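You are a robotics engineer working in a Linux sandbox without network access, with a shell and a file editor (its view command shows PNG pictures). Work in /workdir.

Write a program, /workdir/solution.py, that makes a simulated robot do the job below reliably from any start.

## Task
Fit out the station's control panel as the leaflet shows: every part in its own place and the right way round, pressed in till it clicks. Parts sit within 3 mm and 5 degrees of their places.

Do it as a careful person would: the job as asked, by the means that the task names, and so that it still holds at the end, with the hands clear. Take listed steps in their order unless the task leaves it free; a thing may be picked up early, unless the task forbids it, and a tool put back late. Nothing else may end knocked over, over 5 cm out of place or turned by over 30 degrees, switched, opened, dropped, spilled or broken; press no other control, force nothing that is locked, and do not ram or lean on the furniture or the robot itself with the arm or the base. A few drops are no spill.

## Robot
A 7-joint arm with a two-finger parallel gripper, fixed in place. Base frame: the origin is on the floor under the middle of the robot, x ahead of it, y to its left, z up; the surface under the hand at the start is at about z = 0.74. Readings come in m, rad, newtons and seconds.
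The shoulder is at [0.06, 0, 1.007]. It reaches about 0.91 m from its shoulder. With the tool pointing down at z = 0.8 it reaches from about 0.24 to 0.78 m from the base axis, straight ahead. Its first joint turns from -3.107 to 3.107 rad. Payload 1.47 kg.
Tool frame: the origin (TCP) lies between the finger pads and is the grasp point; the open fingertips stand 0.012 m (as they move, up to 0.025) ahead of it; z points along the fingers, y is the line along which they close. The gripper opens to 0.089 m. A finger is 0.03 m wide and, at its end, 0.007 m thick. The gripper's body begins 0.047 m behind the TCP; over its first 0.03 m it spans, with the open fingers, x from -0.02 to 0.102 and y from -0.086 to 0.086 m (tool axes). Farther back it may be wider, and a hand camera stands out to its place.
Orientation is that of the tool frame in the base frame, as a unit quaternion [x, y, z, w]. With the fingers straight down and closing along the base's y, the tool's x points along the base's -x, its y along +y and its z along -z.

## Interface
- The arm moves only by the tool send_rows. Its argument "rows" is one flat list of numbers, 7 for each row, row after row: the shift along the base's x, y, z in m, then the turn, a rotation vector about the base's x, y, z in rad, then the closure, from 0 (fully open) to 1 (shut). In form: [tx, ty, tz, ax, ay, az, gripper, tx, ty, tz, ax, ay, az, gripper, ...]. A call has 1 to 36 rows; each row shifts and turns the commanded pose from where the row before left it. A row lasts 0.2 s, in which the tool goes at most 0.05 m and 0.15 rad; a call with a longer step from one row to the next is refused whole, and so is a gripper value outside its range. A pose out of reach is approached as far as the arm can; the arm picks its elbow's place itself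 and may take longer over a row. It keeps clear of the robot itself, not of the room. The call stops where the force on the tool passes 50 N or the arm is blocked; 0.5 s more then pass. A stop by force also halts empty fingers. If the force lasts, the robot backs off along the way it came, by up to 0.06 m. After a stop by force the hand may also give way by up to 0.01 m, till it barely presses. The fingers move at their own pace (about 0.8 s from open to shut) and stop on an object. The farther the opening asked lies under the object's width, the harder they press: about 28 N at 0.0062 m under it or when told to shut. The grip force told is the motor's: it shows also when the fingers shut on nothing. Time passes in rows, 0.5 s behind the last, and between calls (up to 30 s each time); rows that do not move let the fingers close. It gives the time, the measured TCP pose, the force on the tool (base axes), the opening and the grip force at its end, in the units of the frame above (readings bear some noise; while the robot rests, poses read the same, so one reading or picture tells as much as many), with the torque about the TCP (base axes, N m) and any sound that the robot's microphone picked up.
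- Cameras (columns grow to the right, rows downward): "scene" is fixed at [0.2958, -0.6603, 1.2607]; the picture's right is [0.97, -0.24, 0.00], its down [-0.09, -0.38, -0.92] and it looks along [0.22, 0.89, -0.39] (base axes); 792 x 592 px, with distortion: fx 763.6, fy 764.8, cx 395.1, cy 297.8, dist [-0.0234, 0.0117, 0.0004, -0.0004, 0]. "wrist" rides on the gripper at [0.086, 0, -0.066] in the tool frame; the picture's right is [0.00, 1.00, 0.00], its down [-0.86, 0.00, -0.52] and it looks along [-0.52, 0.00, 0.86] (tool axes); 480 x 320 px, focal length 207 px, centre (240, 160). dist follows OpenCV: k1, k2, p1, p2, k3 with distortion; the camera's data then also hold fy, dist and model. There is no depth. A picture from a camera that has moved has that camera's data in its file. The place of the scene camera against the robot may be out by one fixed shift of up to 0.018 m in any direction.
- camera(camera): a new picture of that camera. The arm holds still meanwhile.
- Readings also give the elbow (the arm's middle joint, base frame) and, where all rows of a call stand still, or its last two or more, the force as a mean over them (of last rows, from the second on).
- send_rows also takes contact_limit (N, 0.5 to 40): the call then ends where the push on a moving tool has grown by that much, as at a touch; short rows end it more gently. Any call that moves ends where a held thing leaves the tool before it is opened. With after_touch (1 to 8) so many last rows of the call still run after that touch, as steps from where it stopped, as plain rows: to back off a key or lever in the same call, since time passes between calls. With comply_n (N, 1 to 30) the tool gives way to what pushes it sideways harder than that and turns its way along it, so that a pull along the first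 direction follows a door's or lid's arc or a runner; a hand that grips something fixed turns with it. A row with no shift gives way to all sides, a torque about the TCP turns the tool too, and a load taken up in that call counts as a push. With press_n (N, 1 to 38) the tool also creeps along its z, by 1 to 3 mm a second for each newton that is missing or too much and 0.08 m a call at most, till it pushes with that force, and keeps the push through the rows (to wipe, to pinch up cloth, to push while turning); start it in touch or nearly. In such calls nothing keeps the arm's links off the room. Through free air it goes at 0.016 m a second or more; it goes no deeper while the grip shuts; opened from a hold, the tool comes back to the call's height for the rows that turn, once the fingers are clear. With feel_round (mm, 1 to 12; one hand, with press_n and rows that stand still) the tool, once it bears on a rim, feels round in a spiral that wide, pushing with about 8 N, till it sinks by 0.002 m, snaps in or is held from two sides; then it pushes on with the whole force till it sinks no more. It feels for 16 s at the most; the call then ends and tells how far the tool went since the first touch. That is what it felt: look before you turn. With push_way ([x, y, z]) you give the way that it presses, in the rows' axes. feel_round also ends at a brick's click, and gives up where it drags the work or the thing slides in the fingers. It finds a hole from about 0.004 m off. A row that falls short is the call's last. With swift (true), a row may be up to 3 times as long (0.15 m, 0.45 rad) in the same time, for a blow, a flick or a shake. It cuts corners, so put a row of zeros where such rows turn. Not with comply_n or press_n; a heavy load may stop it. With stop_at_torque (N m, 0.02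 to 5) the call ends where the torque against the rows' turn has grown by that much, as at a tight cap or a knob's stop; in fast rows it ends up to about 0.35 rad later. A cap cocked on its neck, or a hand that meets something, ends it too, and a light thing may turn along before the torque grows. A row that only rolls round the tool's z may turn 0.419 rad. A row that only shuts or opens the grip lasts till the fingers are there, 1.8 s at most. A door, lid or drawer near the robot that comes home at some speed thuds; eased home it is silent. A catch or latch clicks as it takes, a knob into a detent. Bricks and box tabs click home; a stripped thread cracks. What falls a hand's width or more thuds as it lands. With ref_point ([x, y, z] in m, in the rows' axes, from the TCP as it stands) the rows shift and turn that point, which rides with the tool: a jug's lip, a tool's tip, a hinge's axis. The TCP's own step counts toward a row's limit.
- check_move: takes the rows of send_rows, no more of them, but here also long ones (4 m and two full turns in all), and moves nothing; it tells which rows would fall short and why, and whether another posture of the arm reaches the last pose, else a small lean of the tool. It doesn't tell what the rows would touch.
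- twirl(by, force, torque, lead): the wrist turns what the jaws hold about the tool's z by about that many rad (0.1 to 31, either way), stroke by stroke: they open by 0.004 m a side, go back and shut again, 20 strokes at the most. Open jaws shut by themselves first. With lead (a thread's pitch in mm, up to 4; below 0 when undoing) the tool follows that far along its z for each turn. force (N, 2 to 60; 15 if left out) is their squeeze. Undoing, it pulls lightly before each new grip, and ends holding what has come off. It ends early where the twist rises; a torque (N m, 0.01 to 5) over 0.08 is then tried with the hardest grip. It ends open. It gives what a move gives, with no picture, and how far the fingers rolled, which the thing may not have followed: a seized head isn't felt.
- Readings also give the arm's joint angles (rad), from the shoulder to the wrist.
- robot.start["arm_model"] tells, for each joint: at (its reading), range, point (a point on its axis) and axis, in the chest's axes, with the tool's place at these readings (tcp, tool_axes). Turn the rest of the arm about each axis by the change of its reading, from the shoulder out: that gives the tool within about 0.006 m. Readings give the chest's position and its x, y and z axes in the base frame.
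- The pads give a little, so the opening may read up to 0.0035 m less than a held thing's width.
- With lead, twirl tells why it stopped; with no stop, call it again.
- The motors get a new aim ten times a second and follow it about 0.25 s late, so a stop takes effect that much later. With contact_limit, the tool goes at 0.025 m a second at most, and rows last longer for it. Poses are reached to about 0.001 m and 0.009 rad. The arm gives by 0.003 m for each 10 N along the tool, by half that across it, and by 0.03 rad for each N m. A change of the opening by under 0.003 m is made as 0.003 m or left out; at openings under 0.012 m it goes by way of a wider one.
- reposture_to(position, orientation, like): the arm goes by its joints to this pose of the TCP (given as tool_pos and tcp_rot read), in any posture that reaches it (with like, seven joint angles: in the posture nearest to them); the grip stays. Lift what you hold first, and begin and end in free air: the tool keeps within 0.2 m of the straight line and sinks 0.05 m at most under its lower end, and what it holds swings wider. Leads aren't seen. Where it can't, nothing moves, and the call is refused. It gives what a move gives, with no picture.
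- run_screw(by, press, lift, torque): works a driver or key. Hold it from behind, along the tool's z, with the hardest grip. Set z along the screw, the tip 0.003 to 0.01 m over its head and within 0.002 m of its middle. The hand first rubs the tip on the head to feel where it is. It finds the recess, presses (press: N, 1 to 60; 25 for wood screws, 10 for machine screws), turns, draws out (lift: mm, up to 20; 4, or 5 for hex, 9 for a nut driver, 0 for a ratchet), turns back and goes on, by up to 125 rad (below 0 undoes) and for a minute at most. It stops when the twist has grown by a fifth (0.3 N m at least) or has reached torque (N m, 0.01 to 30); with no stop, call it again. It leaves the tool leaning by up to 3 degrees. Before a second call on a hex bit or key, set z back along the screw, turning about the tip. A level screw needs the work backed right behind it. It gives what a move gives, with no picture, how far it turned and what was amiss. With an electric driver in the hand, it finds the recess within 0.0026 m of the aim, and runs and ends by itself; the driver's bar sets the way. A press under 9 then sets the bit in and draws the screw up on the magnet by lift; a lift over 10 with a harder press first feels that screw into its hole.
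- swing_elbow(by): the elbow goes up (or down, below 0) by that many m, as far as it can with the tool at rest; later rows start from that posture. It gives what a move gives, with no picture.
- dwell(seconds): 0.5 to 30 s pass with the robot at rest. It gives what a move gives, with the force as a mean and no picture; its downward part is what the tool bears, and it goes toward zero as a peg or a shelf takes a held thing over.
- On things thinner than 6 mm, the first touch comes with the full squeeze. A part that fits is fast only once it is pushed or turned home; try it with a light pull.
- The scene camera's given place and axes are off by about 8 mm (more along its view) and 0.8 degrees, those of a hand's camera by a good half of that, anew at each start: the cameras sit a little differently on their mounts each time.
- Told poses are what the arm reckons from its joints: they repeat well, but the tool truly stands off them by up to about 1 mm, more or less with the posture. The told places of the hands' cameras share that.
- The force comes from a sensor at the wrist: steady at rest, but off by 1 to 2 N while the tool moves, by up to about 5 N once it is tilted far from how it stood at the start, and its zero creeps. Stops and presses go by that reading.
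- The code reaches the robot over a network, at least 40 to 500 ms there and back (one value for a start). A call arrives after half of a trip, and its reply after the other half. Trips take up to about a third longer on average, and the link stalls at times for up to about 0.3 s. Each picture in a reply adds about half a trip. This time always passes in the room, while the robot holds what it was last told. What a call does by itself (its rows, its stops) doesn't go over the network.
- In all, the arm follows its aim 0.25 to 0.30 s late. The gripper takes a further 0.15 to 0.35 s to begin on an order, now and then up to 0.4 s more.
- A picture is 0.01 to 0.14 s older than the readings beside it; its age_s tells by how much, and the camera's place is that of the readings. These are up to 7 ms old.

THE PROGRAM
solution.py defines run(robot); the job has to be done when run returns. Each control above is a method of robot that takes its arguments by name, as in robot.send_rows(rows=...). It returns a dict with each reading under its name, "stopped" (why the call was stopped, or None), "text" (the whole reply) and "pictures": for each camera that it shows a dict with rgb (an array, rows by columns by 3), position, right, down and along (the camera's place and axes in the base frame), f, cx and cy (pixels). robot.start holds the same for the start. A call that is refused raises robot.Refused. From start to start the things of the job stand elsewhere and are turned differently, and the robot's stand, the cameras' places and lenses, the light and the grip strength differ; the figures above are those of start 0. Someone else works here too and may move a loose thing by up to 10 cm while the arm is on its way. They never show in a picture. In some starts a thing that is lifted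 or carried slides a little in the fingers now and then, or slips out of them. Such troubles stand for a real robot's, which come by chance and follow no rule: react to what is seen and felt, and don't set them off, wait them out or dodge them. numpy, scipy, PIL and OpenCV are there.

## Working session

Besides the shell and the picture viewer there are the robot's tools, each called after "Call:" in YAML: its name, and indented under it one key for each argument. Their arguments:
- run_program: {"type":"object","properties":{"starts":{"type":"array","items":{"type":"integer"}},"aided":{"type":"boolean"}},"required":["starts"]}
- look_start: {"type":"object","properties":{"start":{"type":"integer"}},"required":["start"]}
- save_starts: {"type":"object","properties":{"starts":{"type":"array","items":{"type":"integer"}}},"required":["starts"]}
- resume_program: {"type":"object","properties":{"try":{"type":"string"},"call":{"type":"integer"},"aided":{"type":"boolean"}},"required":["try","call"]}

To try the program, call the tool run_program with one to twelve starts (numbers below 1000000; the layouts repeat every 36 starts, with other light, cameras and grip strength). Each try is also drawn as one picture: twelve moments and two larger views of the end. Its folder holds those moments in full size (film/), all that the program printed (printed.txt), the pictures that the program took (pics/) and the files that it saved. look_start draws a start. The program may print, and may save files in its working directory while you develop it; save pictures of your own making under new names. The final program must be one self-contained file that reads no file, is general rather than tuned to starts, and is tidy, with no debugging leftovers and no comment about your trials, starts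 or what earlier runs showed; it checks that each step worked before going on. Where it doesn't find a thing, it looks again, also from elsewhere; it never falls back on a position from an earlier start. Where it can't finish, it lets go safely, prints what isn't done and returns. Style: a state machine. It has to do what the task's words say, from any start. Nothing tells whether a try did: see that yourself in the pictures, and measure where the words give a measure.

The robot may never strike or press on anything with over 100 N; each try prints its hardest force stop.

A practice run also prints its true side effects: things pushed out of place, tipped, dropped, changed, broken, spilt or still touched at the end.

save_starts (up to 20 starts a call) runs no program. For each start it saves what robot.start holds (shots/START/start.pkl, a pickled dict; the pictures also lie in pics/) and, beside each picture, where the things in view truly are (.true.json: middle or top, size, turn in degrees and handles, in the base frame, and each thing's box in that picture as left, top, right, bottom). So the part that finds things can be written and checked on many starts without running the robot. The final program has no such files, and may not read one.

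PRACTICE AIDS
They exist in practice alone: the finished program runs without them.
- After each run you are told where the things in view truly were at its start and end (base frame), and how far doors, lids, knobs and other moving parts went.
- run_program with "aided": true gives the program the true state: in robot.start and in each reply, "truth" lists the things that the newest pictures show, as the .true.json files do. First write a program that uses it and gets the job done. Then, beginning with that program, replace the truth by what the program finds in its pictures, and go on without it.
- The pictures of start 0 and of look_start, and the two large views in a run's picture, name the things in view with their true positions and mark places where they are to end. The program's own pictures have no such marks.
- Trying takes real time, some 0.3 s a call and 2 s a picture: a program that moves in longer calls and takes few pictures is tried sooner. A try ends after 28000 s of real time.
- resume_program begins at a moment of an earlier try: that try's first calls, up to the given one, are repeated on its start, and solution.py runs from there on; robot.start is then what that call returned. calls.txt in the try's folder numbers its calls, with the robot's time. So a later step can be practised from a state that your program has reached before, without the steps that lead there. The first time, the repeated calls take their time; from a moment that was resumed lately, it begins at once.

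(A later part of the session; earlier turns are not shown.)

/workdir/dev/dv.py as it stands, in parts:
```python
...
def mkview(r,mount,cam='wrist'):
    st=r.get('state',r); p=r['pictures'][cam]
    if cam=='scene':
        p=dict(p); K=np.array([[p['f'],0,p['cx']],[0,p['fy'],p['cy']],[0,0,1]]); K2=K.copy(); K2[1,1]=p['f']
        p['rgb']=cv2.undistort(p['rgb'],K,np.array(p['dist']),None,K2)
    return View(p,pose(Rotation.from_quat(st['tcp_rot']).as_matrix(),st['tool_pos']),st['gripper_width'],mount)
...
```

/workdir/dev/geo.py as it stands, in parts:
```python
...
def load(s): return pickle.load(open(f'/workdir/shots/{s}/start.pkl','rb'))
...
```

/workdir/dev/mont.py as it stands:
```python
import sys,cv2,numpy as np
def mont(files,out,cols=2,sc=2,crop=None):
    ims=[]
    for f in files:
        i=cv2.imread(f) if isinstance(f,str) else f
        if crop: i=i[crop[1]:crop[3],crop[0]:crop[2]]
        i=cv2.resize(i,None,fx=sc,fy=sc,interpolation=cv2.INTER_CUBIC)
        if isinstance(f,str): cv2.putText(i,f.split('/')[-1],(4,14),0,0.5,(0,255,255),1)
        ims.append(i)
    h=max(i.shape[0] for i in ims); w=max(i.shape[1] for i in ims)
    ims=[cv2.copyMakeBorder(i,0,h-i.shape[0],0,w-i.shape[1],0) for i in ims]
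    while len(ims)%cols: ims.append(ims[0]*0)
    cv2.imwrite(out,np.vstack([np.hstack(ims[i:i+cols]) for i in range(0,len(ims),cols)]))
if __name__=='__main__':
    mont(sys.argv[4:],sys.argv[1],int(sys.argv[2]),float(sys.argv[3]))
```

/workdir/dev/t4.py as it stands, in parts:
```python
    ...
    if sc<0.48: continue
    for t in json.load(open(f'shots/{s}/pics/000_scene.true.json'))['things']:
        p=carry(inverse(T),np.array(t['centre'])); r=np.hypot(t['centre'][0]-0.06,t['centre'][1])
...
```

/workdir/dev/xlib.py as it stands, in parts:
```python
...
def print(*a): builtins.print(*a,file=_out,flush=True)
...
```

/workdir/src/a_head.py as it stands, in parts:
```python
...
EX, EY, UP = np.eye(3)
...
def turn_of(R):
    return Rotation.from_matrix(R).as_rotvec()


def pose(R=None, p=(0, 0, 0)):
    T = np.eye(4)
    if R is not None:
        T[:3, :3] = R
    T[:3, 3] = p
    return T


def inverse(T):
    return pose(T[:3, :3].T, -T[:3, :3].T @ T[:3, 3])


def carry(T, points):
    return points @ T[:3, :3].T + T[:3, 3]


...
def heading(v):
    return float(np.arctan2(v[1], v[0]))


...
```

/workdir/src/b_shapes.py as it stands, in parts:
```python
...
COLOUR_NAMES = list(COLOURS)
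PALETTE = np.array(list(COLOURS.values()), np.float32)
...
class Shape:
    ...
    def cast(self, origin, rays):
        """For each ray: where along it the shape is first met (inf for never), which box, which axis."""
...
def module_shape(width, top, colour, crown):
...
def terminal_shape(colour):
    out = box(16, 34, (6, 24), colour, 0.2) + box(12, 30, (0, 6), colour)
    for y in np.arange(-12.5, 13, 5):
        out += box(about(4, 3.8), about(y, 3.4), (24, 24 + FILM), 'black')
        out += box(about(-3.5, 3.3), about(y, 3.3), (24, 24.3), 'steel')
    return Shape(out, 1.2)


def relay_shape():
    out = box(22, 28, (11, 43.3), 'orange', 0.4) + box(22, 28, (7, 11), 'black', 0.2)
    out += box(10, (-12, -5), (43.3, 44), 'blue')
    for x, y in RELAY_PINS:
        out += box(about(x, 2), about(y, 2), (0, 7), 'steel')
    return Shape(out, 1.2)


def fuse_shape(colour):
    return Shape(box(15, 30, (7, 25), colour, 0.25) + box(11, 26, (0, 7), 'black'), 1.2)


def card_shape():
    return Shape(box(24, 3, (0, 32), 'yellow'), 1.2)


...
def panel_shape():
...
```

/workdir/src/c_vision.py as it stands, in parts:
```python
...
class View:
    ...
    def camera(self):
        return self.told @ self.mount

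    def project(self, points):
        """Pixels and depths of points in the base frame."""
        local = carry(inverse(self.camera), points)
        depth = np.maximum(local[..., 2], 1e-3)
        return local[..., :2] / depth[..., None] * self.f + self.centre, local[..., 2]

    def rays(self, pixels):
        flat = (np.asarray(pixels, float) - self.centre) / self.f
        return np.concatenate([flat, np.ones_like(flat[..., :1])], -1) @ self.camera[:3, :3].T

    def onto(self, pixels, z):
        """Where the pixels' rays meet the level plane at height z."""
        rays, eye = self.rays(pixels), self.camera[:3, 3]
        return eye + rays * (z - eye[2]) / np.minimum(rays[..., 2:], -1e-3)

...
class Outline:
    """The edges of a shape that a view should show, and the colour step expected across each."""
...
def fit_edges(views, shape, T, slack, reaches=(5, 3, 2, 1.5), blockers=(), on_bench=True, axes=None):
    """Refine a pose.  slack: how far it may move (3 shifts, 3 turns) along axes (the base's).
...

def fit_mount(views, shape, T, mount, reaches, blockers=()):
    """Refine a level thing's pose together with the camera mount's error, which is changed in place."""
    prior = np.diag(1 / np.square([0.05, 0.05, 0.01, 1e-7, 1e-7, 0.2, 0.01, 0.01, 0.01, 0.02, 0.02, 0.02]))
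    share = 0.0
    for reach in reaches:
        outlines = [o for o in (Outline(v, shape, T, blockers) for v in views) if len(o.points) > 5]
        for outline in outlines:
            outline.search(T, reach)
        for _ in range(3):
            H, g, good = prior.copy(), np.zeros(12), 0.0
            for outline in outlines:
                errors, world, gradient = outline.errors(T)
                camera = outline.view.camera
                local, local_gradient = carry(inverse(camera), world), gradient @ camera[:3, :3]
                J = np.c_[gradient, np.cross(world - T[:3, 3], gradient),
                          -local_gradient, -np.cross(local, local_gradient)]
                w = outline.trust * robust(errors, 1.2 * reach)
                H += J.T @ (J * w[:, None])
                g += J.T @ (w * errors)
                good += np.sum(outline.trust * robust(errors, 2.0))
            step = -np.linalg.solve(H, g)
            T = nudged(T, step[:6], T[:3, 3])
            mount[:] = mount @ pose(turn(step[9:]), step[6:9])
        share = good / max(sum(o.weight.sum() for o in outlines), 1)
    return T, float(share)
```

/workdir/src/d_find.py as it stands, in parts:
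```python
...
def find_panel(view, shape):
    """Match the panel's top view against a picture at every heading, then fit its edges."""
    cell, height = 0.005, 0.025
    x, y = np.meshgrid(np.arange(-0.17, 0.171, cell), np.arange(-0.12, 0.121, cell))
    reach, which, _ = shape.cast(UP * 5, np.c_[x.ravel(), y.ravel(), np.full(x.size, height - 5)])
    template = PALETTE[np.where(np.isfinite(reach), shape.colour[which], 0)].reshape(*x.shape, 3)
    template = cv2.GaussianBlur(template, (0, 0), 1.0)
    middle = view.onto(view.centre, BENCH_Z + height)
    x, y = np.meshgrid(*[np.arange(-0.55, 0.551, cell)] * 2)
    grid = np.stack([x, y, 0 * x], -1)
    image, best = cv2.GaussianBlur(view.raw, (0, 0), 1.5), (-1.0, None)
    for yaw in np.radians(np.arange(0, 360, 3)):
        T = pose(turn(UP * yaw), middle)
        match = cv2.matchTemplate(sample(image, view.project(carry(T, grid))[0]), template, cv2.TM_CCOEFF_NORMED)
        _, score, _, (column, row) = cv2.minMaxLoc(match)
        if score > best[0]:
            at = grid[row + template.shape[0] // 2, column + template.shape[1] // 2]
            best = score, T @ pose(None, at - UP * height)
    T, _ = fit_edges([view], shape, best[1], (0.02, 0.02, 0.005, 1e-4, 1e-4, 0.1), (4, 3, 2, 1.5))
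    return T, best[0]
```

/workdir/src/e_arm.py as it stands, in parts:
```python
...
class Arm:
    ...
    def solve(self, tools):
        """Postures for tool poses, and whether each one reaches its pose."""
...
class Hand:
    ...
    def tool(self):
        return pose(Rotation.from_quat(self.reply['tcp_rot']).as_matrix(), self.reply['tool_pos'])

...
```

Call:
run_program:
  starts: [0,3,6,9,15,18]

```text
start 0: the program ran to its end; ended at 43 s after 31 calls; force stops 0; side effects: none; picture: runs/009_start0/film.png
truly, at the start (base frame, m): power module middle [0.377, 0.52, 0.761], turned 92.0 degrees; processor module middle [0.146, 0.579, 0.761], turned 25.0 degrees; input module middle [0.307, 0.68, 0.754], turned 144.0 degrees; output module middle [0.195, 0.381, 0.754], turned -105.0 degrees; analogue module middle [0.297, 0.26, 0.754], turned -47.0 degrees; end module middle [0.259, 0.487, 0.752], turned 105.0 degrees; orange terminal block middle [0.507, 0.122, 0.748], turned -124.0 degrees; green terminal block middle [0.711, -0.037, 0.748], turned 98.0 degrees; red terminal block middle [0.673, 0.151, 0.748], turned -92.0 degrees; blue terminal block middle [0.468, 0.084, 0.748], turned 8.0 degrees; memory card middle [0.421, 0.138, 0.76], turned -45.0 degrees; plug-in relay middle [0.374, 0.199, 0.751], turned 166.0 degrees; plug-in relay middle [0.488, -0.004, 0.751], turned -73.0 degrees; plug-in relay middle [0.648, 0.004, 0.751], turned -76.0 degrees; plug-in relay middle [0.443, 0.17, 0.751], turned 128.0 degrees; purple fuse carrier middle [0.563, 0.166, 0.747], turned -177.0 degrees
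truly, at the end (base frame, m): power module middle [0.377, 0.52, 0.761], turned 92.0 degrees; processor module middle [0.146, 0.579, 0.761], turned 25.0 degrees; input module middle [0.307, 0.68, 0.754], turned 144.0 degrees; output module middle [0.195, 0.381, 0.754], turned -105.0 degrees; analogue module middle [0.297, 0.26, 0.754], turned -47.0 degrees; end module middle [0.259, 0.487, 0.752], turned 105.0 degrees; orange terminal block middle [0.507, 0.122, 0.748], turned -124.0 degrees; green terminal block middle [0.711, -0.037, 0.748], turned 98.0 degrees; red terminal block middle [0.673, 0.151, 0.748], turned -92.0 degrees; blue terminal block middle [0.468, 0.084, 0.748], turned 8.0 degrees; memory card middle [0.421, 0.138, 0.76], turned -45.0 degrees; plug-in relay middle [0.374, 0.199, 0.751], turned 166.0 degrees; plug-in relay middle [0.488, -0.004, 0.751], turned -73.0 degrees; plug-in relay middle [0.648, 0.004, 0.751], turned -76.0 degrees; plug-in relay middle [0.443, 0.17, 0.751], turned 128.0 degrees; purple fuse carrier middle [0.563, 0.166, 0.747], turned -177.0 degrees

start 3: the program ran to its end; ended at 37 s after 31 calls; force stops 0; side effects: none; picture: runs/009_start3/film.png
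truly, at the start (base frame, m): power module middle [0.346, 0.278, 0.761], turned 179.0 degrees; processor module middle [0.342, 0.02, 0.761], turned -77.0 degrees; input module middle [0.533, 0.263, 0.754], turned -19.0 degrees; output module middle [0.318, -0.116, 0.754], turned 100.0 degrees; analogue module middle [0.348, 0.156, 0.754], turned 9.0 degrees; end module middle [0.576, 0.158, 0.752], turned -170.0 degrees; orange terminal block middle [0.366, -0.513, 0.748], turned 71.0 degrees; green terminal block middle [0.45, -0.283, 0.748], turned -135.0 degrees; red terminal block middle [0.331, -0.407, 0.748], turned -146.0 degrees; blue terminal block middle [0.624, -0.317, 0.748], turned -45.0 degrees; memory card middle [0.345, -0.2, 0.76], turned -90.0 degrees; plug-in relay middle [0.612, -0.483, 0.751], turned 121.0 degrees; plug-in relay middle [0.396, -0.371, 0.751], turned 176.0 degrees; plug-in relay middle [0.304, -0.219, 0.751], turned 173.0 degrees; plug-in relay middle [0.668, -0.252, 0.751], turned -178.0 degrees; purple fuse carrier middle [0.348, -0.297, 0.747], turned -12.0 degrees
truly, at the end (base frame, m): power module middle [0.346, 0.278, 0.761], turned 179.0 degrees; processor module middle [0.342, 0.02, 0.761], turned -77.0 degrees; input module middle [0.533, 0.263, 0.754], turned -19.0 degrees; output module middle [0.318, -0.116, 0.754], turned 100.0 degrees; analogue module middle [0.348, 0.156, 0.754], turned 9.0 degrees; end module middle [0.576, 0.158, 0.752], turned -170.0 degrees; orange terminal block middle [0.366, -0.513, 0.748], turned 71.0 degrees; green terminal block middle [0.45, -0.283, 0.748], turned -135.0 degrees; red terminal block middle [0.331, -0.407, 0.748], turned -146.0 degrees; blue terminal block middle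 [0.624, -0.317, 0.748], turned -45.0 degrees; memory card middle [0.345, -0.2, 0.76], turned -90.0 degrees; plug-in relay middle [0.396, -0.371, 0.751], turned 176.0 degrees; plug-in relay middle [0.304, -0.219, 0.751], turned 173.0 degrees; plug-in relay middle [0.668, -0.252, 0.751], turned -178.0 degrees; purple fuse carrier middle [0.348, -0.297, 0.747], turned -12.0 degrees; yellow fuse carrier middle [0.462, -0.379, 0.747], turned 168.0 degrees

start 6: the program ran to its end; ended at 52 s after 31 calls; force stops 0; side effects: none; picture: runs/009_start6/film.png
truly, at the start (base frame, m): power module middle [0.187, 0.58, 0.761], turned 120.0 degrees; processor module middle [0.305, 0.593, 0.761], turned -160.0 degrees; input module middle [0.174, 0.449, 0.754], turned 21.0 degrees; output module middle [0.244, 0.652, 0.754], turned 46.0 degrees; analogue module middle [0.248, 0.373, 0.754], turned 45.0 degrees; end module middle [0.299, 0.312, 0.752], turned -8.0 degrees; orange terminal block middle [0.277, 0.249, 0.748], turned -135.0 degrees; green terminal block middle [0.545, 0.198, 0.748], turned 123.0 degrees; red terminal block middle [0.704, 0.134, 0.748], turned 22.0 degrees; blue terminal block middle [0.736, 0.068, 0.748], turned -8.0 degrees; memory card middle [0.421, 0.209, 0.76], turned -45.0 degrees; plug-in relay middle [0.432, 0.131, 0.751], turned -31.0 degrees; plug-in relay middle [0.371, 0.239, 0.751], turned 164.0 degrees; plug-in relay middle [0.585, 0.068, 0.751], turned -103.0 degrees; plug-in relay middle [0.647, 0.291, 0.751], turned -54.0 degrees; purple fuse carrier middle [0.848, 0.294, 0.747], turned 100.0 degrees
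truly, at the end (base frame, m): power module middle [0.187, 0.58, 0.761], turned 120.0 degrees; processor module middle [0.305, 0.593, 0.761], turned -160.0 degrees; input module middle [0.174, 0.449, 0.754], turned 21.0 degrees; output module middle [0.244, 0.652, 0.754], turned 46.0 degrees; analogue module middle [0.248, 0.373, 0.754], turned 45.0 degrees; end module middle [0.299, 0.312, 0.752], turned -8.0 degrees; orange terminal block middle [0.277, 0.249, 0.748], turned -135.0 degrees; green terminal block middle [0.545, 0.198, 0.748], turned 123.0 degrees; red terminal block middle [0.704, 0.134, 0.748], turned 22.0 degrees; blue terminal block middle [0.736, 0.068, 0.748], turned -8.0 degrees; memory card middle [0.421, 0.209, 0.76], turned -45.0 degrees; plug-in relay middle [0.432, 0.131, 0.751], turned -31.0 degrees; plug-in relay middle [0.371, 0.239, 0.751], turned 164.0 degrees; plug-in relay middle [0.585, 0.068, 0.751], turned -103.0 degrees; plug-in relay middle [0.647, 0.291, 0.751], turned -54.0 degrees; purple fuse carrier middle [0.848, 0.294, 0.747], turned 100.0 degrees

start 9: the program ran to its end; ended at 41 s after 31 calls; force stops 0; side effects: none; picture: runs/009_start9/film.png
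truly, at the start (base frame, m): power module middle [0.142, 0.711, 0.761], turned -82.0 degrees; processor module middle [0.288, 0.37, 0.761], turned 111.0 degrees; input module middle [0.127, 0.598, 0.754], turned 39.0 degrees; output module middle [0.29, 0.57, 0.754], turned 146.0 degrees; analogue module middle [0.013, 0.568, 0.754], turned -55.0 degrees; end module middle [0.263, 0.738, 0.752], turned 108.0 degrees; orange terminal block middle [0.385, 0.191, 0.748], turned 65.0 degrees; green terminal block middle [0.715, 0.244, 0.748], turned 80.0 degrees; red terminal block middle [0.537, 0.194, 0.748], turned -127.0 degrees; blue terminal block middle [0.755, 0.048, 0.748], turned -2.0 degrees; memory card middle [0.385, 0.244, 0.76], turned -45.0 degrees; plug-in relay middle [0.532, 0.281, 0.751], turned -31.0 degrees; plug-in relay middle [0.743, 0.185, 0.751], turned -45.0 degrees; plug-in relay middle [0.693, 0.152, 0.751], turned 128.0 degrees; plug-in relay middle [0.537, 0.079, 0.751], turned 99.0 degrees; purple fuse carrier middle [0.636, 0.088, 0.747], turned 16.0 degrees
truly, at the end (base frame, m): power module middle [0.142, 0.711, 0.761], turned -82.0 degrees; processor module middle [0.288, 0.37, 0.761], turned 111.0 degrees; input module middle [0.127, 0.598, 0.754], turned 39.0 degrees; output module middle [0.29, 0.57, 0.754], turned 146.0 degrees; analogue module middle [0.013, 0.568, 0.754], turned -55.0 degrees; end module middle [0.263, 0.738, 0.752], turned 108.0 degrees; orange terminal block middle [0.385, 0.191, 0.748], turned 65.0 degrees; green terminal block middle [0.715, 0.244, 0.748], turned 80.0 degrees; red terminal block middle [0.537, 0.194, 0.748], turned -127.0 degrees; blue terminal block middle [0.755, 0.048, 0.748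], turned -2.0 degrees; memory card middle [0.385, 0.244, 0.76], turned -45.0 degrees; plug-in relay middle [0.532, 0.281, 0.751], turned -31.0 degrees; plug-in relay middle [0.743, 0.185, 0.751], turned -45.0 degrees; plug-in relay middle [0.693, 0.152, 0.751], turned 128.0 degrees; plug-in relay middle [0.537, 0.079, 0.751], turned 99.0 degrees; purple fuse carrier middle [0.636, 0.088, 0.747], turned 16.0 degrees

start 15: the program ran to its end; ended at 43 s after 31 calls; force stops 0; side effects: none; picture: runs/009_start15/film.png
truly, at the start (base frame, m): power module middle [0.224, 0.67, 0.761], turned 6.0 degrees; processor module middle [0.367, 0.635, 0.761], turned 69.0 degrees; input module middle [0.165, 0.347, 0.754], turned -26.0 degrees; output module middle [0.174, 0.463, 0.754], turned -98.0 degrees; analogue module middle [0.269, 0.265, 0.754], turned 131.0 degrees; end module middle [0.107, 0.538, 0.752], turned -41.0 degrees; orange terminal block middle [0.799, 0.169, 0.748], turned -76.0 degrees; green terminal block middle [0.448, 0.119, 0.748], turned -128.0 degrees; red terminal block middle [0.546, 0.217, 0.748], turned 139.0 degrees; blue terminal block middle [0.677, -0.085, 0.748], turned 150.0 degrees; memory card middle [0.385, 0.173, 0.76], turned -45.0 degrees; plug-in relay middle [0.647, 0.219, 0.751], turned 96.0 degrees; plug-in relay middle [0.726, 0.242, 0.751], turned 129.0 degrees; plug-in relay middle [0.34, 0.212, 0.751], turned 123.0 degrees; plug-in relay middle [0.624, 0.003, 0.751], turned 170.0 degrees; purple fuse carrier middle [0.759, 0.06, 0.747], turned 95.0 degrees
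truly, at the end (base frame, m): power module middle [0.224, 0.67, 0.761], turned 6.0 degrees; processor module middle [0.367, 0.635, 0.761], turned 69.0 degrees; input module middle [0.165, 0.347, 0.754], turned -26.0 degrees; output module middle [0.174, 0.463, 0.754], turned -98.0 degrees; analogue module middle [0.269, 0.265, 0.754], turned 131.0 degrees; end module middle [0.107, 0.538, 0.752], turned -41.0 degrees; orange terminal block middle [0.799, 0.169, 0.748], turned -76.0 degrees; green terminal block middle [0.448, 0.119, 0.748], turned -128.0 degrees; red terminal block middle [0.546, 0.217, 0.748], turned 139.0 degrees; blue terminal block middle [0.677, -0.085, 0.748], turned 150.0 degrees; memory card middle [0.385, 0.173, 0.76], turned -45.0 degrees; plug-in relay middle [0.647, 0.219, 0.751], turned 96.0 degrees; plug-in relay middle [0.726, 0.242, 0.751], turned 129.0 degrees; plug-in relay middle [0.34, 0.212, 0.751], turned 123.0 degrees; plug-in relay middle [0.624, 0.003, 0.751], turned 170.0 degrees; purple fuse carrier middle [0.759, 0.06, 0.747], turned 95.0 degrees

start 18: the program ran to its end; ended at 43 s after 31 calls; force stops 0; side effects: none; picture: runs/009_start18/film.png
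truly, at the start (base frame, m): power module middle [0.352, 0.32, 0.761], turned -143.0 degrees; processor module middle [0.443, 0.314, 0.761], turned -94.0 degrees; input module middle [0.394, 0.446, 0.754], turned -154.0 degrees; output module middle [0.375, 0.223, 0.754], turned -126.0 degrees; analogue module middle [0.604, 0.373, 0.754], turned 110.0 degrees; end module middle [0.369, 0.125, 0.752], turned 98.0 degrees; orange terminal block middle [0.47, -0.246, 0.748], turned -168.0 degrees; green terminal block middle [0.313, -0.219, 0.748], turned -179.0 degrees; red terminal block middle [0.471, -0.37, 0.748], turned 70.0 degrees; blue terminal block middle [0.585, -0.234, 0.748], turned -146.0 degrees; memory card middle [0.345, -0.05, 0.76], turned -90.0 degrees; plug-in relay middle [0.388, -0.263, 0.751], turned -134.0 degrees; plug-in relay middle [0.351, -0.416, 0.751], turned 155.0 degrees; plug-in relay middle [0.528, -0.156, 0.751], turned 143.0 degrees; plug-in relay middle [0.648, -0.32, 0.751], turned -29.0 degrees; purple fuse carrier middle [0.653, -0.381, 0.747], turned -130.0 degrees
truly, at the end (base frame, m): power module middle [0.352, 0.32, 0.761], turned -143.0 degrees; processor module middle [0.443, 0.314, 0.761], turned -94.0 degrees; input module middle [0.394, 0.446, 0.754], turned -154.0 degrees; output module middle [0.375, 0.223, 0.754], turned -126.0 degrees; analogue module middle [0.604, 0.373, 0.754], turned 110.0 degrees; end module middle [0.369, 0.125, 0.752], turned 98.0 degrees; orange terminal block middle [0.47, -0.246, 0.748], turned -168.0 degrees; green terminal block middle [0.313, -0.219, 0.748], turned -179.0 degrees; red terminal block middle [0.471, -0.37, 0.748], turned 70.0 degrees; blue terminal block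 middle [0.585, -0.234, 0.748], turned -146.0 degrees; memory card middle [0.345, -0.05, 0.76], turned -90.0 degrees; plug-in relay middle [0.388, -0.263, 0.751], turned -134.0 degrees; plug-in relay middle [0.351, -0.416, 0.751], turned 155.0 degrees; plug-in relay middle [0.528, -0.156, 0.751], turned 143.0 degrees; plug-in relay middle [0.648, -0.32, 0.751], turned -29.0 degrees; purple fuse carrier middle [0.653, -0.381, 0.747], turned -130.0 degrees
```

```bash
cd /workdir; cat runs/009_start0/out.txt runs/009_start6/out.txt; head -3 runs/009_start{3,9,15,18}/out.txt; ls -la --time-style=full-iso runs/009_start*/log.pkl; rm -f v/a.png; python dev/mont.py v/a.png 5 0.8 runs/009_start6/pics/*wrist.png
```

```text
reposture True [ 3.110e-01 -3.250e-01 -1.000e-02  2.082e+00 -3.000e-03  1.037e+00
  2.000e-03] 4.5
panel 0.7141855359077454 [0.46862131 0.31848493 0.72992118] -0.7828766600734519
go 1 None [0.001  0.0039] [ 1.47 -0.08  0.    2.41 -0.    0.46  0.  ] [-0.59 -0.02  0.6   0.    0.11 -0.01 -0.07] 9.9 1.97
go 1 None [0.0007 0.004 ] [ 1.16  0.24  0.    2.   -0.    0.54  0.  ] [-0.42  0.03  0.44 -0.01 -0.2   0.01  0.14] 12.0 0.87
go 1 None [0.0003 0.006 ] [ 1.05 -0.58  0.    2.84 -0.    0.54  0.  ] [-0.29 -0.03  0.33 -0.01  0.34  0.03 -0.24] 14.3 0.96
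go 1 None [0.0012 0.0091] [ 0.68  0.06  0.    2.25 -0.    0.49  0.  ] [-0.29  0.    0.3  -0.01 -0.03  0.01  0.02] 17.4 0.92
go 1 None [0.0016 0.0038] [ 0.24 -0.36  0.    2.68 -0.    0.47  0.  ] [-0.07  0.    0.08 -0.01  0.06  0.01 -0.04] 20.5 1.56
go 1 None [0.0008 0.0046] [ 0.24  0.43  0.    1.74 -0.    0.62  0.  ] [-0.08 -0.    0.09  0.01 -0.06 -0.01  0.04] 23.0 0.89
go 1 None [0.0008 0.0027] [-0.09  0.27  0.    1.98 -0.    0.55  0.  ] [ 0.03 -0.   -0.04  0.01  0.02 -0.   -0.02] 25.1 0.81
go 1 None [0.0009 0.0078] [ 0.55  0.27  0.    2.04 -0.    0.84  1.61] [-0.03  0.    0.03 -0.   -0.01 -0.    0.02] 28.0 1.26
go 1 None [0.001  0.0082] [ 0.89  0.25  0.    2.07 -0.26  0.87  1.91] [-0.11  0.    0.11 -0.   -0.03  0.01  0.02] 29.9 0.7
go 1 None [0.0012 0.0062] [ 0.66  0.22  0.    2.11 -0.    0.82  0.  ] [-0.25  0.01  0.26  0.   -0.08 -0.    0.06] 33.4 1.05
go 1 None [0.0003 0.0068] [ 0.43  0.29  0.    2.01  0.26  0.89 -1.9 ] [-0.34  0.02  0.37  0.   -0.15 -0.01  0.11] 36.9 1.63
go 1 None [0.0013 0.002 ] [ 0.77  0.22  0.    2.1  -0.    0.82 -1.61] [-0.43  0.02  0.44  0.   -0.14  0.    0.1 ] 39.6 1.25
rest [0.4156, 0.3419, 0.8577]
rest [0.4156, 0.3419, 0.8577]
rest [0.4156, 0.3419, 0.8577]
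{'stopped': None, 'text': 'would fall short: row 2 (row 2: the arm is stretched; short by 0.323 m and 0.0 rad; no clear posture reaches the last pose from here)', 'would fall short': 'row 2 (row 2: the arm is stretched; short by 0.323 m and 0.0 rad; no clear posture reaches the last pose from here)', 'pictures': {}}
reposture True [ 2.970e-01 -3.260e-01  3.000e-03  2.084e+00  0.000e+00  1.035e+00
  2.000e-03] 5.5
panel 0.7178205251693726 [0.46948284 0.3969947  0.73997953] -0.7862077769256821
go 1 None [0.0006 0.0051] [ 1.48  0.15  0.    2.1   0.    0.54 -0.  ] [-0.58  0.03  0.6  -0.   -0.19  0.01  0.13] 11.5 2.05
go 1 None [0.0009 0.006 ] [ 1.21  0.33  0.    1.96  0.    0.35 -0.  ] [-0.39  0.03  0.4  -0.01 -0.31  0.03  0.22] 14.2 0.9
go 1 None [0.0011 0.0062] [ 1.14 -0.31  0.    2.61  0.    0.5  -0.  ] [-0.41 -0.03  0.43 -0.    0.27  0.02 -0.2 ] 17.2 0.81
go 1 None [0.0009 0.006 ] [ 0.77  0.2   0.    2.03  0.    0.56 -0.  ] [-0.32  0.01  0.33 -0.   -0.12  0.    0.09] 20.4 0.91
go 1 None [0.0009 0.0073] [ 0.4  -0.29  0.    2.59  0.    0.5  -0.  ] [-0.15 -0.01  0.15 -0.    0.09  0.   -0.06] 23.4 1.22
go 1 None [0.0018 0.0078] [ 0.34  0.36  0.    1.92  0.    0.36 -0.  ] [-0.08  0.    0.08 -0.01 -0.08  0.01  0.05] 26.6 0.9
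go 1 None [0.0019 0.0055] [ 0.03  0.24  0.    1.98  0.    0.57 -0.  ] [ 0.02 -0.   -0.02  0.01  0.02 -0.   -0.01] 29.3 0.79
go 1 None [0.0005 0.0022] [0.67 0.38 0.   1.83 0.   0.92 1.61] [-0.02  0.    0.03 -0.   -0.02  0.    0.01] 33.0 0.89
go 1 None [0.0008 0.0058] [ 1.13  0.51  0.    1.71 -0.48  1.11  2.12] [-0.01  0.    0.01 -0.01 -0.    0.01  0.  ] 35.7 1.13
go 1 None [0.0007 0.0081] [ 0.77  0.36  0.    1.88  0.    0.91 -0.  ] [-0.29  0.01  0.32 -0.   -0.14  0.01  0.09] 40.1 1.34
go 1 None [0.0005 0.0038] [ 0.41  0.51  0.    1.7   0.48  1.11 -2.12] [-0.54  0.1   0.66  0.02 -0.39 -0.08  0.25] 44.2 1.69
go 1 None [0.0009 0.008 ] [ 0.87  0.38  0.    1.84  0.    0.92 -1.61] [-0.53  0.07  0.6  -0.01 -0.31  0.03  0.21] 47.0 1.05
rest [0.4168, 0.4226, 0.8684]
rest [0.4169, 0.4225, 0.8684]
rest [0.4168, 0.4225, 0.8684]
{'stopped': None, 'text': 'would fall short: row 2 (row 2: the arm is stretched; short by 0.376 m and 0.0 rad; no clear posture reaches the last pose from here)', 'would fall short': 'row 2 (row 2: the arm is stretched; short by 0.376 m and 0.0 rad; no clear posture reaches the last pose from here)', 'pictures': {}}
==> runs/009_start3/out.txt <==
reposture True [ 3.020e-01 -3.260e-01  0.000e+00  2.084e+00 -2.000e-03  1.033e+00
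  0.000e+00] 4.3
panel 0.6487858891487122 [ 0.51356471 -0.10019009  0.74483598] -1.5628383638592203

==> runs/009_start9/out.txt <==
reposture True [ 0.297 -0.33   0.     2.087  0.007  1.031 -0.005] 4.0
panel 0.6728816628456116 [0.43586773 0.42356089 0.73771493] -0.7782031531412753
go 1 None [0.001  0.0065] [ 1.54  0.22  0.    2.02 -0.    0.56  0.  ] [-0.57  0.05  0.6  -0.01 -0.28  0.02  0.19] 9.5 2.46

==> runs/009_start15/out.txt <==
reposture True [ 2.970e-01 -3.260e-01  2.000e-03  2.084e+00  2.000e-03  1.035e+00
 -5.000e-03] 5.0
panel 0.762715756893158 [0.42879188 0.36630962 0.74796576] -0.793079990833121

==> runs/009_start18/out.txt <==
reposture True [ 2.950e-01 -3.250e-01  5.000e-03  2.082e+00  0.000e+00  1.037e+00
  2.000e-03] 4.9
panel 0.709355354309082 [0.50290626 0.05262192 0.73174662] -1.5789120128563154
-rw-r--r-- 1 agent agent 6009959 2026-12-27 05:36:17.619288256 +0000 runs/009_start0/log.pkl
-rw-r--r-- 1 agent agent 6009955 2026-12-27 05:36:21.671964928 +0000 runs/009_start15/log.pkl
-rw-r--r-- 1 agent agent 6009953 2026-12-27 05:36:33.147503299 +0000 runs/009_start18/log.pkl
-rw-r--r-- 1 agent agent 6009965 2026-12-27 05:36:16.468587686 +0000 runs/009_start3/log.pkl
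-rw-r--r-- 1 agent agent 6009910 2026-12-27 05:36:31.352205362 +0000 runs/009_start6/log.pkl
-rw-r--r-- 1 agent agent 6009945 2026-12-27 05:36:16.607288302 +0000 runs/009_start9/log.pkl
```

View /workdir/v/a.png

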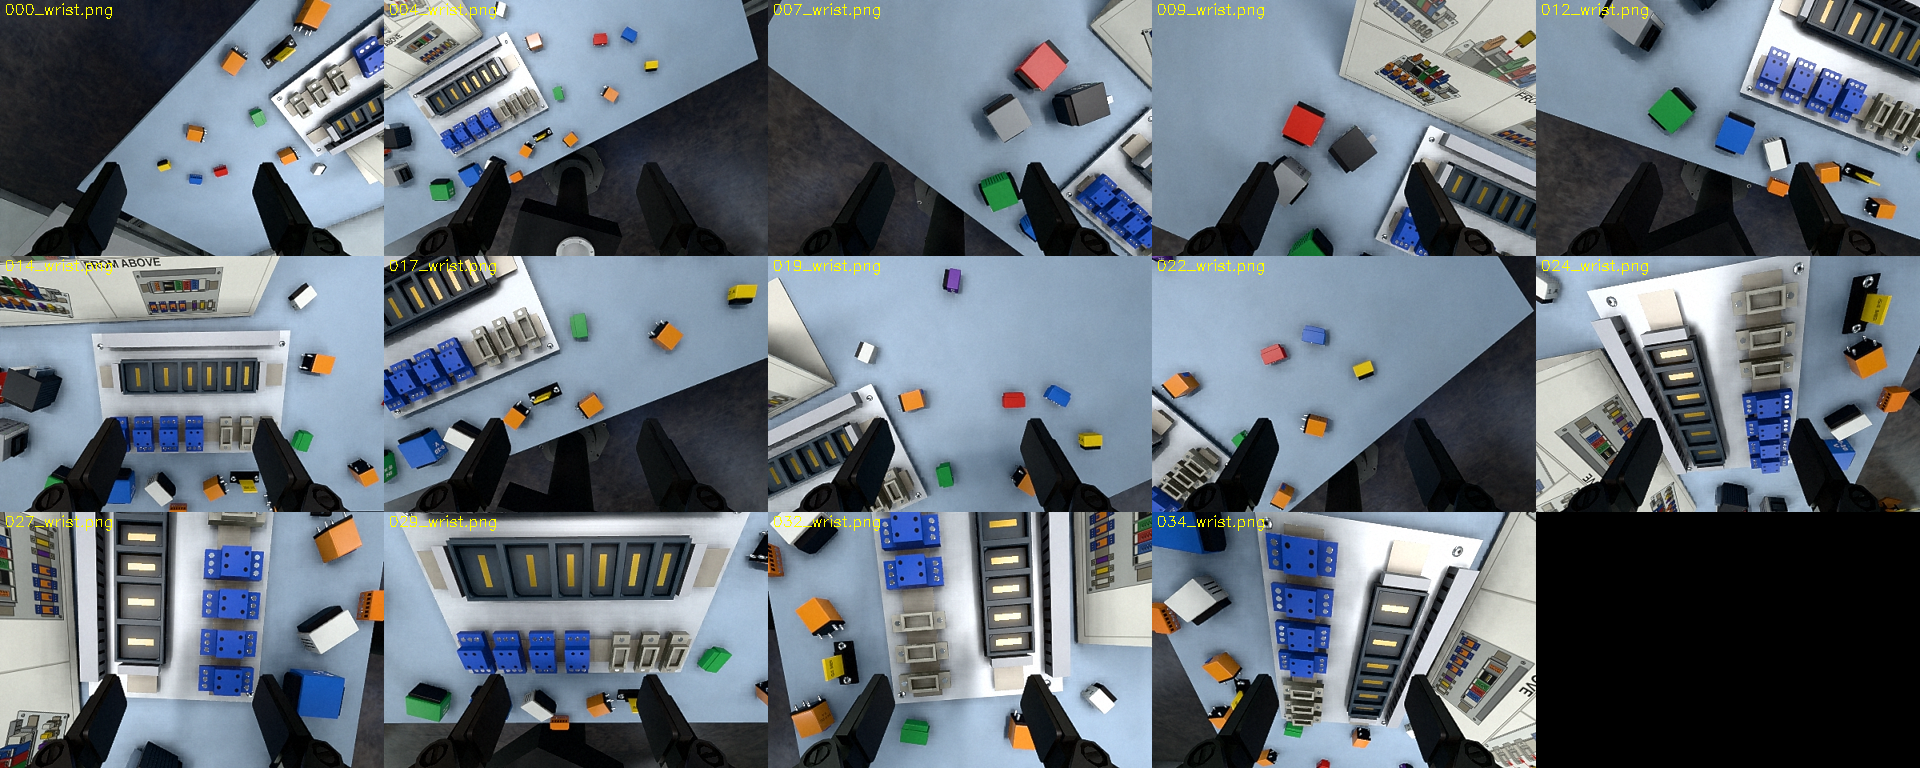

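```bash
cd /workdir; cat > dev/t5.py <<'E'
from dv import *
sh=panel_shape(); out={}
for s in (0,3,6,9,15,18):
    L=pickle.load(open(f'runs/009_start{s}/log.pkl','rb')); mount=np.eye(4)
    V=[mkview(r,mount) for t,r in L]; t=time.time()
    T,sc=find_panel(V[0],sh); T[2,3]=0.74
    T,sh1=fit_mount(V[:8],sh,T,mount,(8,6,4,3))
    T,sh2=fit_mount(V[1:],sh,T,mount,(5,3,2,1.5))
    print(s,round(sh1,2),round(sh2,2),T[:3,3],round(np.degrees(heading(T[:,0])),2),(mount[:3,3]*1000).round(1),np.degrees(turn_of(mount[:3,:3])).round(2),round(time.time()-t,1))
    for v in V[8:]:
        T2,q=fit_edges([v],sh,T,[.01]*3+[.05]*3,(2,1.5)); c=np.linalg.solve(T,np.r_[v.tool[:2,3],0.77,1])[:3]
        print('    ',round(q,2),(1000*(carry(T2,c)-carry(T,c))).round(2),np.degrees(turn_of(T2[:3,:3]@T[:3,:3].T)).round(2))
    out[s]=(T,mount)
pickle.dump(out,open('dev/cal.pkl','wb'))
E
python dev/t5.py
```

```text
0 0.83 0.73 [0.4672 0.3247 0.7347] -45.02 [-1.3 -2.4 -1.8] [-0.29 -0.66 -0.06] 2.4
     0.54 [ 0.5  -0.41  0.63] [0.33 0.48 0.29]
     0.84 [-0.71  0.21 -0.  ] [0.09 0.08 0.1 ]
     0.66 [-0.89 -0.8   0.28] [-0.08  0.02 -0.04]
     0.85 [-0.1  -0.25 -0.1 ] [-0.06 -0.07 -0.01]
     0.84 [ 0.62 -0.64  0.09] [ 0.04 -0.07  0.02]
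3 0.84 0.86 [ 0.5093 -0.1001  0.7402] -89.98 [-4.3 -0.3  8.8] [-0.15  0.4   0.53] 2.4
     0.83 [ 0.21  0.03 -0.08] [0.11 0.14 0.02]
     0.87 [-0.08 -0.05  0.29] [0.17 0.16 0.1 ]
     0.87 [ 0.08 -0.2   0.28] [0.04 0.05 0.02]
     0.88 [-0.02 -0.15 -0.18] [ 0.1  -0.07 -0.01]
     0.87 [-0.15 -0.02 -0.01] [ 0.14  0.01 -0.01]
6 0.85 0.85 [0.4665 0.3946 0.74  ] -45.04 [ 1.4 -1.4 -0.3] [-0.61  0.07 -0.05] 2.0
     0.84 [ 0.06 -0.15  0.04] [0.02 0.07 0.06]
     0.85 [-0.01  0.02  0.18] [0.22 0.14 0.01]
     0.85 [-0.03 -0.1  -0.04] [ 0.01 -0.    0.05]
     0.87 [-0.18 -0.2  -0.2 ] [ 0.12 -0.14 -0.  ]
     0.87 [0.04 0.01 0.  ] [ 0.12 -0.08  0.02]
9 0.81 0.8 [0.4313 0.4306 0.7398] -45.0 [-6.1  2.   0.7] [-0.31 -0.34  0.3 ] 2.0
     0.86 [ 0.05 -0.06 -0.09] [ 0.03 -0.08 -0.02]
     0.81 [ 0.   -0.11 -0.06] [ 0.03 -0.02 -0.01]
     0.81 [-0.06 -0.02  0.12] [-0.01  0.03 -0.02]
     0.78 [0.11 0.2  0.04] [-0.12 -0.02  0.03]
     0.72 [-0.03  0.11  0.18] [-0.08  0.01 -0.06]
15 0.84 0.84 [0.431  0.3615 0.7408] -44.95 [ 1.8 -3.3  4. ] [-0.01  0.5  -0.38] 2.1
     0.85 [ 0.19 -0.02 -0.  ] [0.06 0.15 0.07]
     0.85 [ 0.   -0.03  0.18] [0.08 0.17 0.03]
     0.85 [ 0.02 -0.07  0.09] [ 0.1  -0.11  0.04]
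     0.89 [-0.1  -0.33 -0.39] [ 0.38 -0.19  0.01]
     0.87 [-0.03 -0.11 -0.23] [ 0.33 -0.08  0.02]
18 0.83 0.79 [0.5077 0.0491 0.74  ] -90.01 [ 2.2  0.7 -8.3] [ 0.21  0.29 -0.45] 2.0
     0.8 [-0.05  0.18 -0.26] [-0.15  0.06  0.03]
     0.79 [-0.03 -0.04 -0.22] [-0.08  0.02  0.02]
     0.79 [0.06 0.01 0.02] [ 0.06  0.01 -0.01]
     0.82 [-0.04 -0.1   0.06] [ 0.06  0.09 -0.01]
     0.73 [ 0.04 -0.03  0.13] [ 0.06  0.14 -0.07]
```

```bash
cd /workdir; python - <<'E'
s=open('src/c_vision.py').read()
s=s.replace('''def fit_mount(views, shape, T, mount, reaches, blockers=()):
    """Refine a level thing's pose together with the camera mount's error, which is changed in place."""
    prior = np.diag(1 / np.square([0.05, 0.05, 0.01, 1e-7, 1e-7, 0.2, 0.01, 0.01, 0.01, 0.02, 0.02, 0.02]))
    share = 0.0
    for reach in reaches:
        outlines = [o for o in (Outline(v, shape, T, blockers) for v in views) if len(o.points) > 5]
''','''def fit_mount(views, shape, T, mount, reaches):
    """Refine a level thing's pose together with the camera mount's error, which is changed in place.

    The thing's height is left alone until the search has narrowed.
    """
    share = 0.0
    for reach in reaches:
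        slack = [0.05, 0.05, 0.01 if reach < 3 else 1e-7, 1e-7, 1e-7, 0.2] + [0.01] * 3 + [0.02] * 3
        prior = np.diag(1 / np.square(slack))
        outlines = [o for o in (Outline(v, shape, T) for v in views) if len(o.points) > 5]
''')
open('src/c_vision.py','w').write(s)
s=open('src/d_find.py').read()
s=s.replace("(0.02, 0.02, 0.005, 1e-4, 1e-4, 0.1)","(0.02, 0.02, 1e-6, 1e-6, 1e-6, 0.1)")
open('src/d_find.py','w').write(s)
s=open('dev/t5.py').read()
s=s.replace("(8,6,4,3))","(8,6,5,4,3,3))").replace("(5,3,2,1.5))","(6,4,3,2,2,1.5))").replace("    for v in V[8:]:","    for v in V[8:] if s==0 else []:")
open('dev/t5.py','w').write(s)
E
python dev/t5.py
cat > dev/t6.py <<'E'
from dv import *
cal=pickle.load(open('dev/cal.pkl','rb'))
SH={'power module':module_shape(42,56,'grey','socket'),'processor module':module_shape(42,56,'coal','slot'),'input module':module_shape(28,56,'green','socket'),'output module':module_shape(28,56,'red','socket'),'analogue module':module_shape(28,56,'blue','socket'),'end module':module_shape(24,36,'white',None),
 'plug-in relay':relay_shape(),'memory card':card_shape()}
for c in ('red','green','blue'): SH[c+' terminal block']=terminal_shape(c)
SH['orange terminal block']=terminal_shape('amber')
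for c in ('purple','yellow','white'): SH[c+' fuse carrier']=fuse_shape(c)
def render(v,items):
    px=np.stack(np.meshgrid(np.arange(480),np.arange(320)),-1).reshape(-1,2); rays=v.rays(px); eye=v.camera[:3,3]
    depth=np.full(len(px),np.inf); lab=np.zeros(len(px),int); own=np.full(len(px),-1)
    for k,(sh,T) in enumerate(items):
        c=np.array(list(itertools.product(*sh.bounds.T))); p,d=v.project(carry(T,c))
        m=np.flatnonzero(np.all((px>=p.min(0)-1)&(px<=p.max(0)+1),1)) if d.min()>0.001 else np.arange(len(px))
        if not len(m): continue
        t,b,a=sh.cast(carry(inverse(T),eye),rays[m]@T[:3,:3]); g=t<depth[m]; depth[m[g]]=t[g]; lab[m[g]]=sh.colour[b[g]]; own[m[g]]=k
    return lab.reshape(320,480),own.reshape(320,480),v.onto(px,0.74).reshape(320,480,3)
data={}; allp={}
for s,(P,mount) in cal.items():
    L=pickle.load(open(f'runs/009_start{s}/log.pkl','rb')); V=[mkview(r,mount) for t,r in L]
    items=[]
    for t in json.load(open(f'shots/{s}/pics/000_scene.true.json'))['things']:
        sh=SH[t['name']]; c=np.array(t['centre']); a=np.radians(t['yaw']); best=None
        for sx,sz in itertools.product((1,-1),(1,-1)):
            x=UP*sx; z=np.array([np.cos(a),np.sin(a),0])*sz
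            if 'card' in t['name']: x,z=z,UP
            R=np.array([x,np.cross(z,x),z]).T
            T,q=fit_edges(V[1:],sh,pose(R,c-R@sh.middle),[.002,.002,1e-5,1e-5,1e-5,.03],(2,1.5))
            if best is None or q>best[0]: best=(q,T)
        items.append((sh,best[1])); allp.setdefault(s,[]).append((t['name'],best[1],best[0]))
    for v in V[1:]:
        lab,own,w=render(v,items+[(panel_shape(),P),v.hand])
        w=carry(inverse(P),w); bench=(own<0)&(np.abs(w[...,0])<0.55)&(w[...,1]>-0.19)&(w[...,1]<0.12)
        gain=PALETTE[0]/np.median(v.raw[bench],0); im=v.raw*gain
        if s in (0,6): print(s,gain.round(2))
        for k,n in enumerate(COLOUR_NAMES):
            m=(bench if k==0 else (lab==k)&(own>=0)&(own<=len(items))); m=ndimage.binary_erosion(m,iterations=1 if k else 2)
            px=im[m]; data.setdefault(n,[]).append(px[np.random.permutation(len(px))[:3000 if k==0 else 400]])
data={k:np.vstack(v) for k,v in data.items()}
pickle.dump((data,allp),open('dev/col.pkl','wb'))
ims=[]
for n,px in data.items():
    if not len(px): continue
    print(n,len(px),np.median(px,0).round(),np.percentile(px.mean(1),[2,10,50,90,98]).round())
    im=np.full((300,300,3),255,np.uint8); px=px[np.random.permutation(len(px))[:4000]]
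    for k,c in enumerate(((0,0,255),(0,170,0),(255,0,0))):
        im[np.clip(299-px[:,k].astype(int),0,299),np.clip(px.mean(1).astype(int),0,299)]=c
    cv2.putText(im,n,(5,20),0,0.7,(0,0,0),2); im[:,0]=0; im[0]=0; ims.append(im)
mont(ims,'v/a.png',6,1)
E
rm -f v/a.png; python dev/t6.py
```

```text
0 0.83 0.82 [0.4668 0.3249 0.7403] -44.99 [-1.5 -0.7 -7.3] [-0.24 -0.68 -0.09] 4.6
     0.79 [-0.28  0.18  0.43] [0.01 0.02 0.1 ]
     0.84 [ 0.26 -0.12  0.  ] [0.06 0.01 0.09]
     0.84 [ 0.27 -0.21 -0.06] [ 0.03 -0.08 -0.  ]
     0.85 [-0.12 -0.2  -0.07] [-0.04 -0.01 -0.02]
     0.84 [-0.2   0.07 -0.07] [ 0.05 -0.01  0.01]
3 0.84 0.86 [ 0.5093 -0.1001  0.7402] -89.98 [-4.3 -0.3  8.8] [-0.15  0.4   0.53] 3.3
6 0.85 0.85 [0.4665 0.3946 0.74  ] -45.04 [ 1.4 -1.4 -0.3] [-0.61  0.07 -0.05] 2.7
9 0.82 0.8 [0.4313 0.4306 0.7398] -45.0 [-6.1  2.   0.7] [-0.31 -0.34  0.3 ] 3.2
15 0.83 0.84 [0.431  0.3615 0.7408] -44.95 [ 1.8 -3.3  4. ] [-0.01  0.5  -0.38] 2.9
18 0.83 0.79 [0.5077 0.0491 0.74  ] -90.01 [ 2.2  0.7 -8.3] [ 0.21  0.29 -0.45] 2.7
0 [0.97 0.99 1.01]
0 [1.05 1.08 1.1 ]
0 [1.03 1.04 1.07]
0 [0.95 0.99 1.01]
0 [0.92 0.95 0.97]
0 [0.95 0.97 0.99]
0 [0.94 0.97 0.99]
0 [1.06 1.09 1.12]
0 [0.98 1.01 1.03]
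0 [0.87 0.9  0.93]
0 [0.93 0.96 0.98]
0 [1.04 1.07 1.08]
6 [0.91 0.91 0.9 ]
6 [0.92 0.92 0.9 ]
6 [0.92 0.91 0.9 ]
6 [0.82 0.82 0.8 ]
6 [0.88 0.88 0.87]
6 [0.88 0.87 0.85]
6 [0.85 0.85 0.83]
6 [1.04 1.03 0.99]
6 [0.88 0.88 0.87]
6 [0.79 0.8  0.78]
6 [0.9  0.89 0.87]
6 [0.95 0.95 0.93]
bench 216000 [122. 140. 156.] [ 66. 107. 139. 158. 176.]
black 26678 [ 6. 10. 15.] [ 0.  3. 11. 31. 54.]
coal 13431 [27. 31. 34.] [  3.   8.  31.  84. 127.]
grey 9518 [118. 122. 123.] [ 21.  36. 121. 146. 162.]
white 13267 [187. 191. 185.] [ 41.  82. 188. 220. 234.]
green 15868 [ 31. 123.  57.] [ 33.  44.  71.  92. 123.]
red 22195 [166.  34.  27.] [ 30.  42.  76. 105. 134.]
blue 19564 [ 25.  80. 157.] [ 44.  56.  88. 112. 131.]
orange 20557 [187. 113.  27.] [ 43.  58. 109. 135. 161.]
amber 10675 [190. 102.  24.] [ 40.  53. 106. 122. 133.]
purple 6359 [ 90.  49. 131.] [ 28.  43.  90. 109. 117.]
yellow 8118 [123. 106.   4.] [  1.  11.  78. 124. 152.]
steel 4627 [74. 86. 97.] [  4.  19.  85. 169. 232.]
plate 28800 [154. 158. 159.] [ 52.  96. 157. 218. 256.]
duct 26281 [157. 159. 161.] [  3.  24. 159. 186. 204.]
rail 27537 [113. 109. 100.] [ 36.  53. 108. 181. 232.]
rack 26486 [37. 46. 52.] [ 3.  8. 45. 80. 98.]
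gold 21006 [188. 155.  62.] [ 64.  81. 134. 233. 264.]
socket 25155 [ 31.  64. 135.] [ 23.  33.  79. 109. 145.]
beige 23342 [94. 94. 85.] [ 18.  32.  91. 143. 164.]
```

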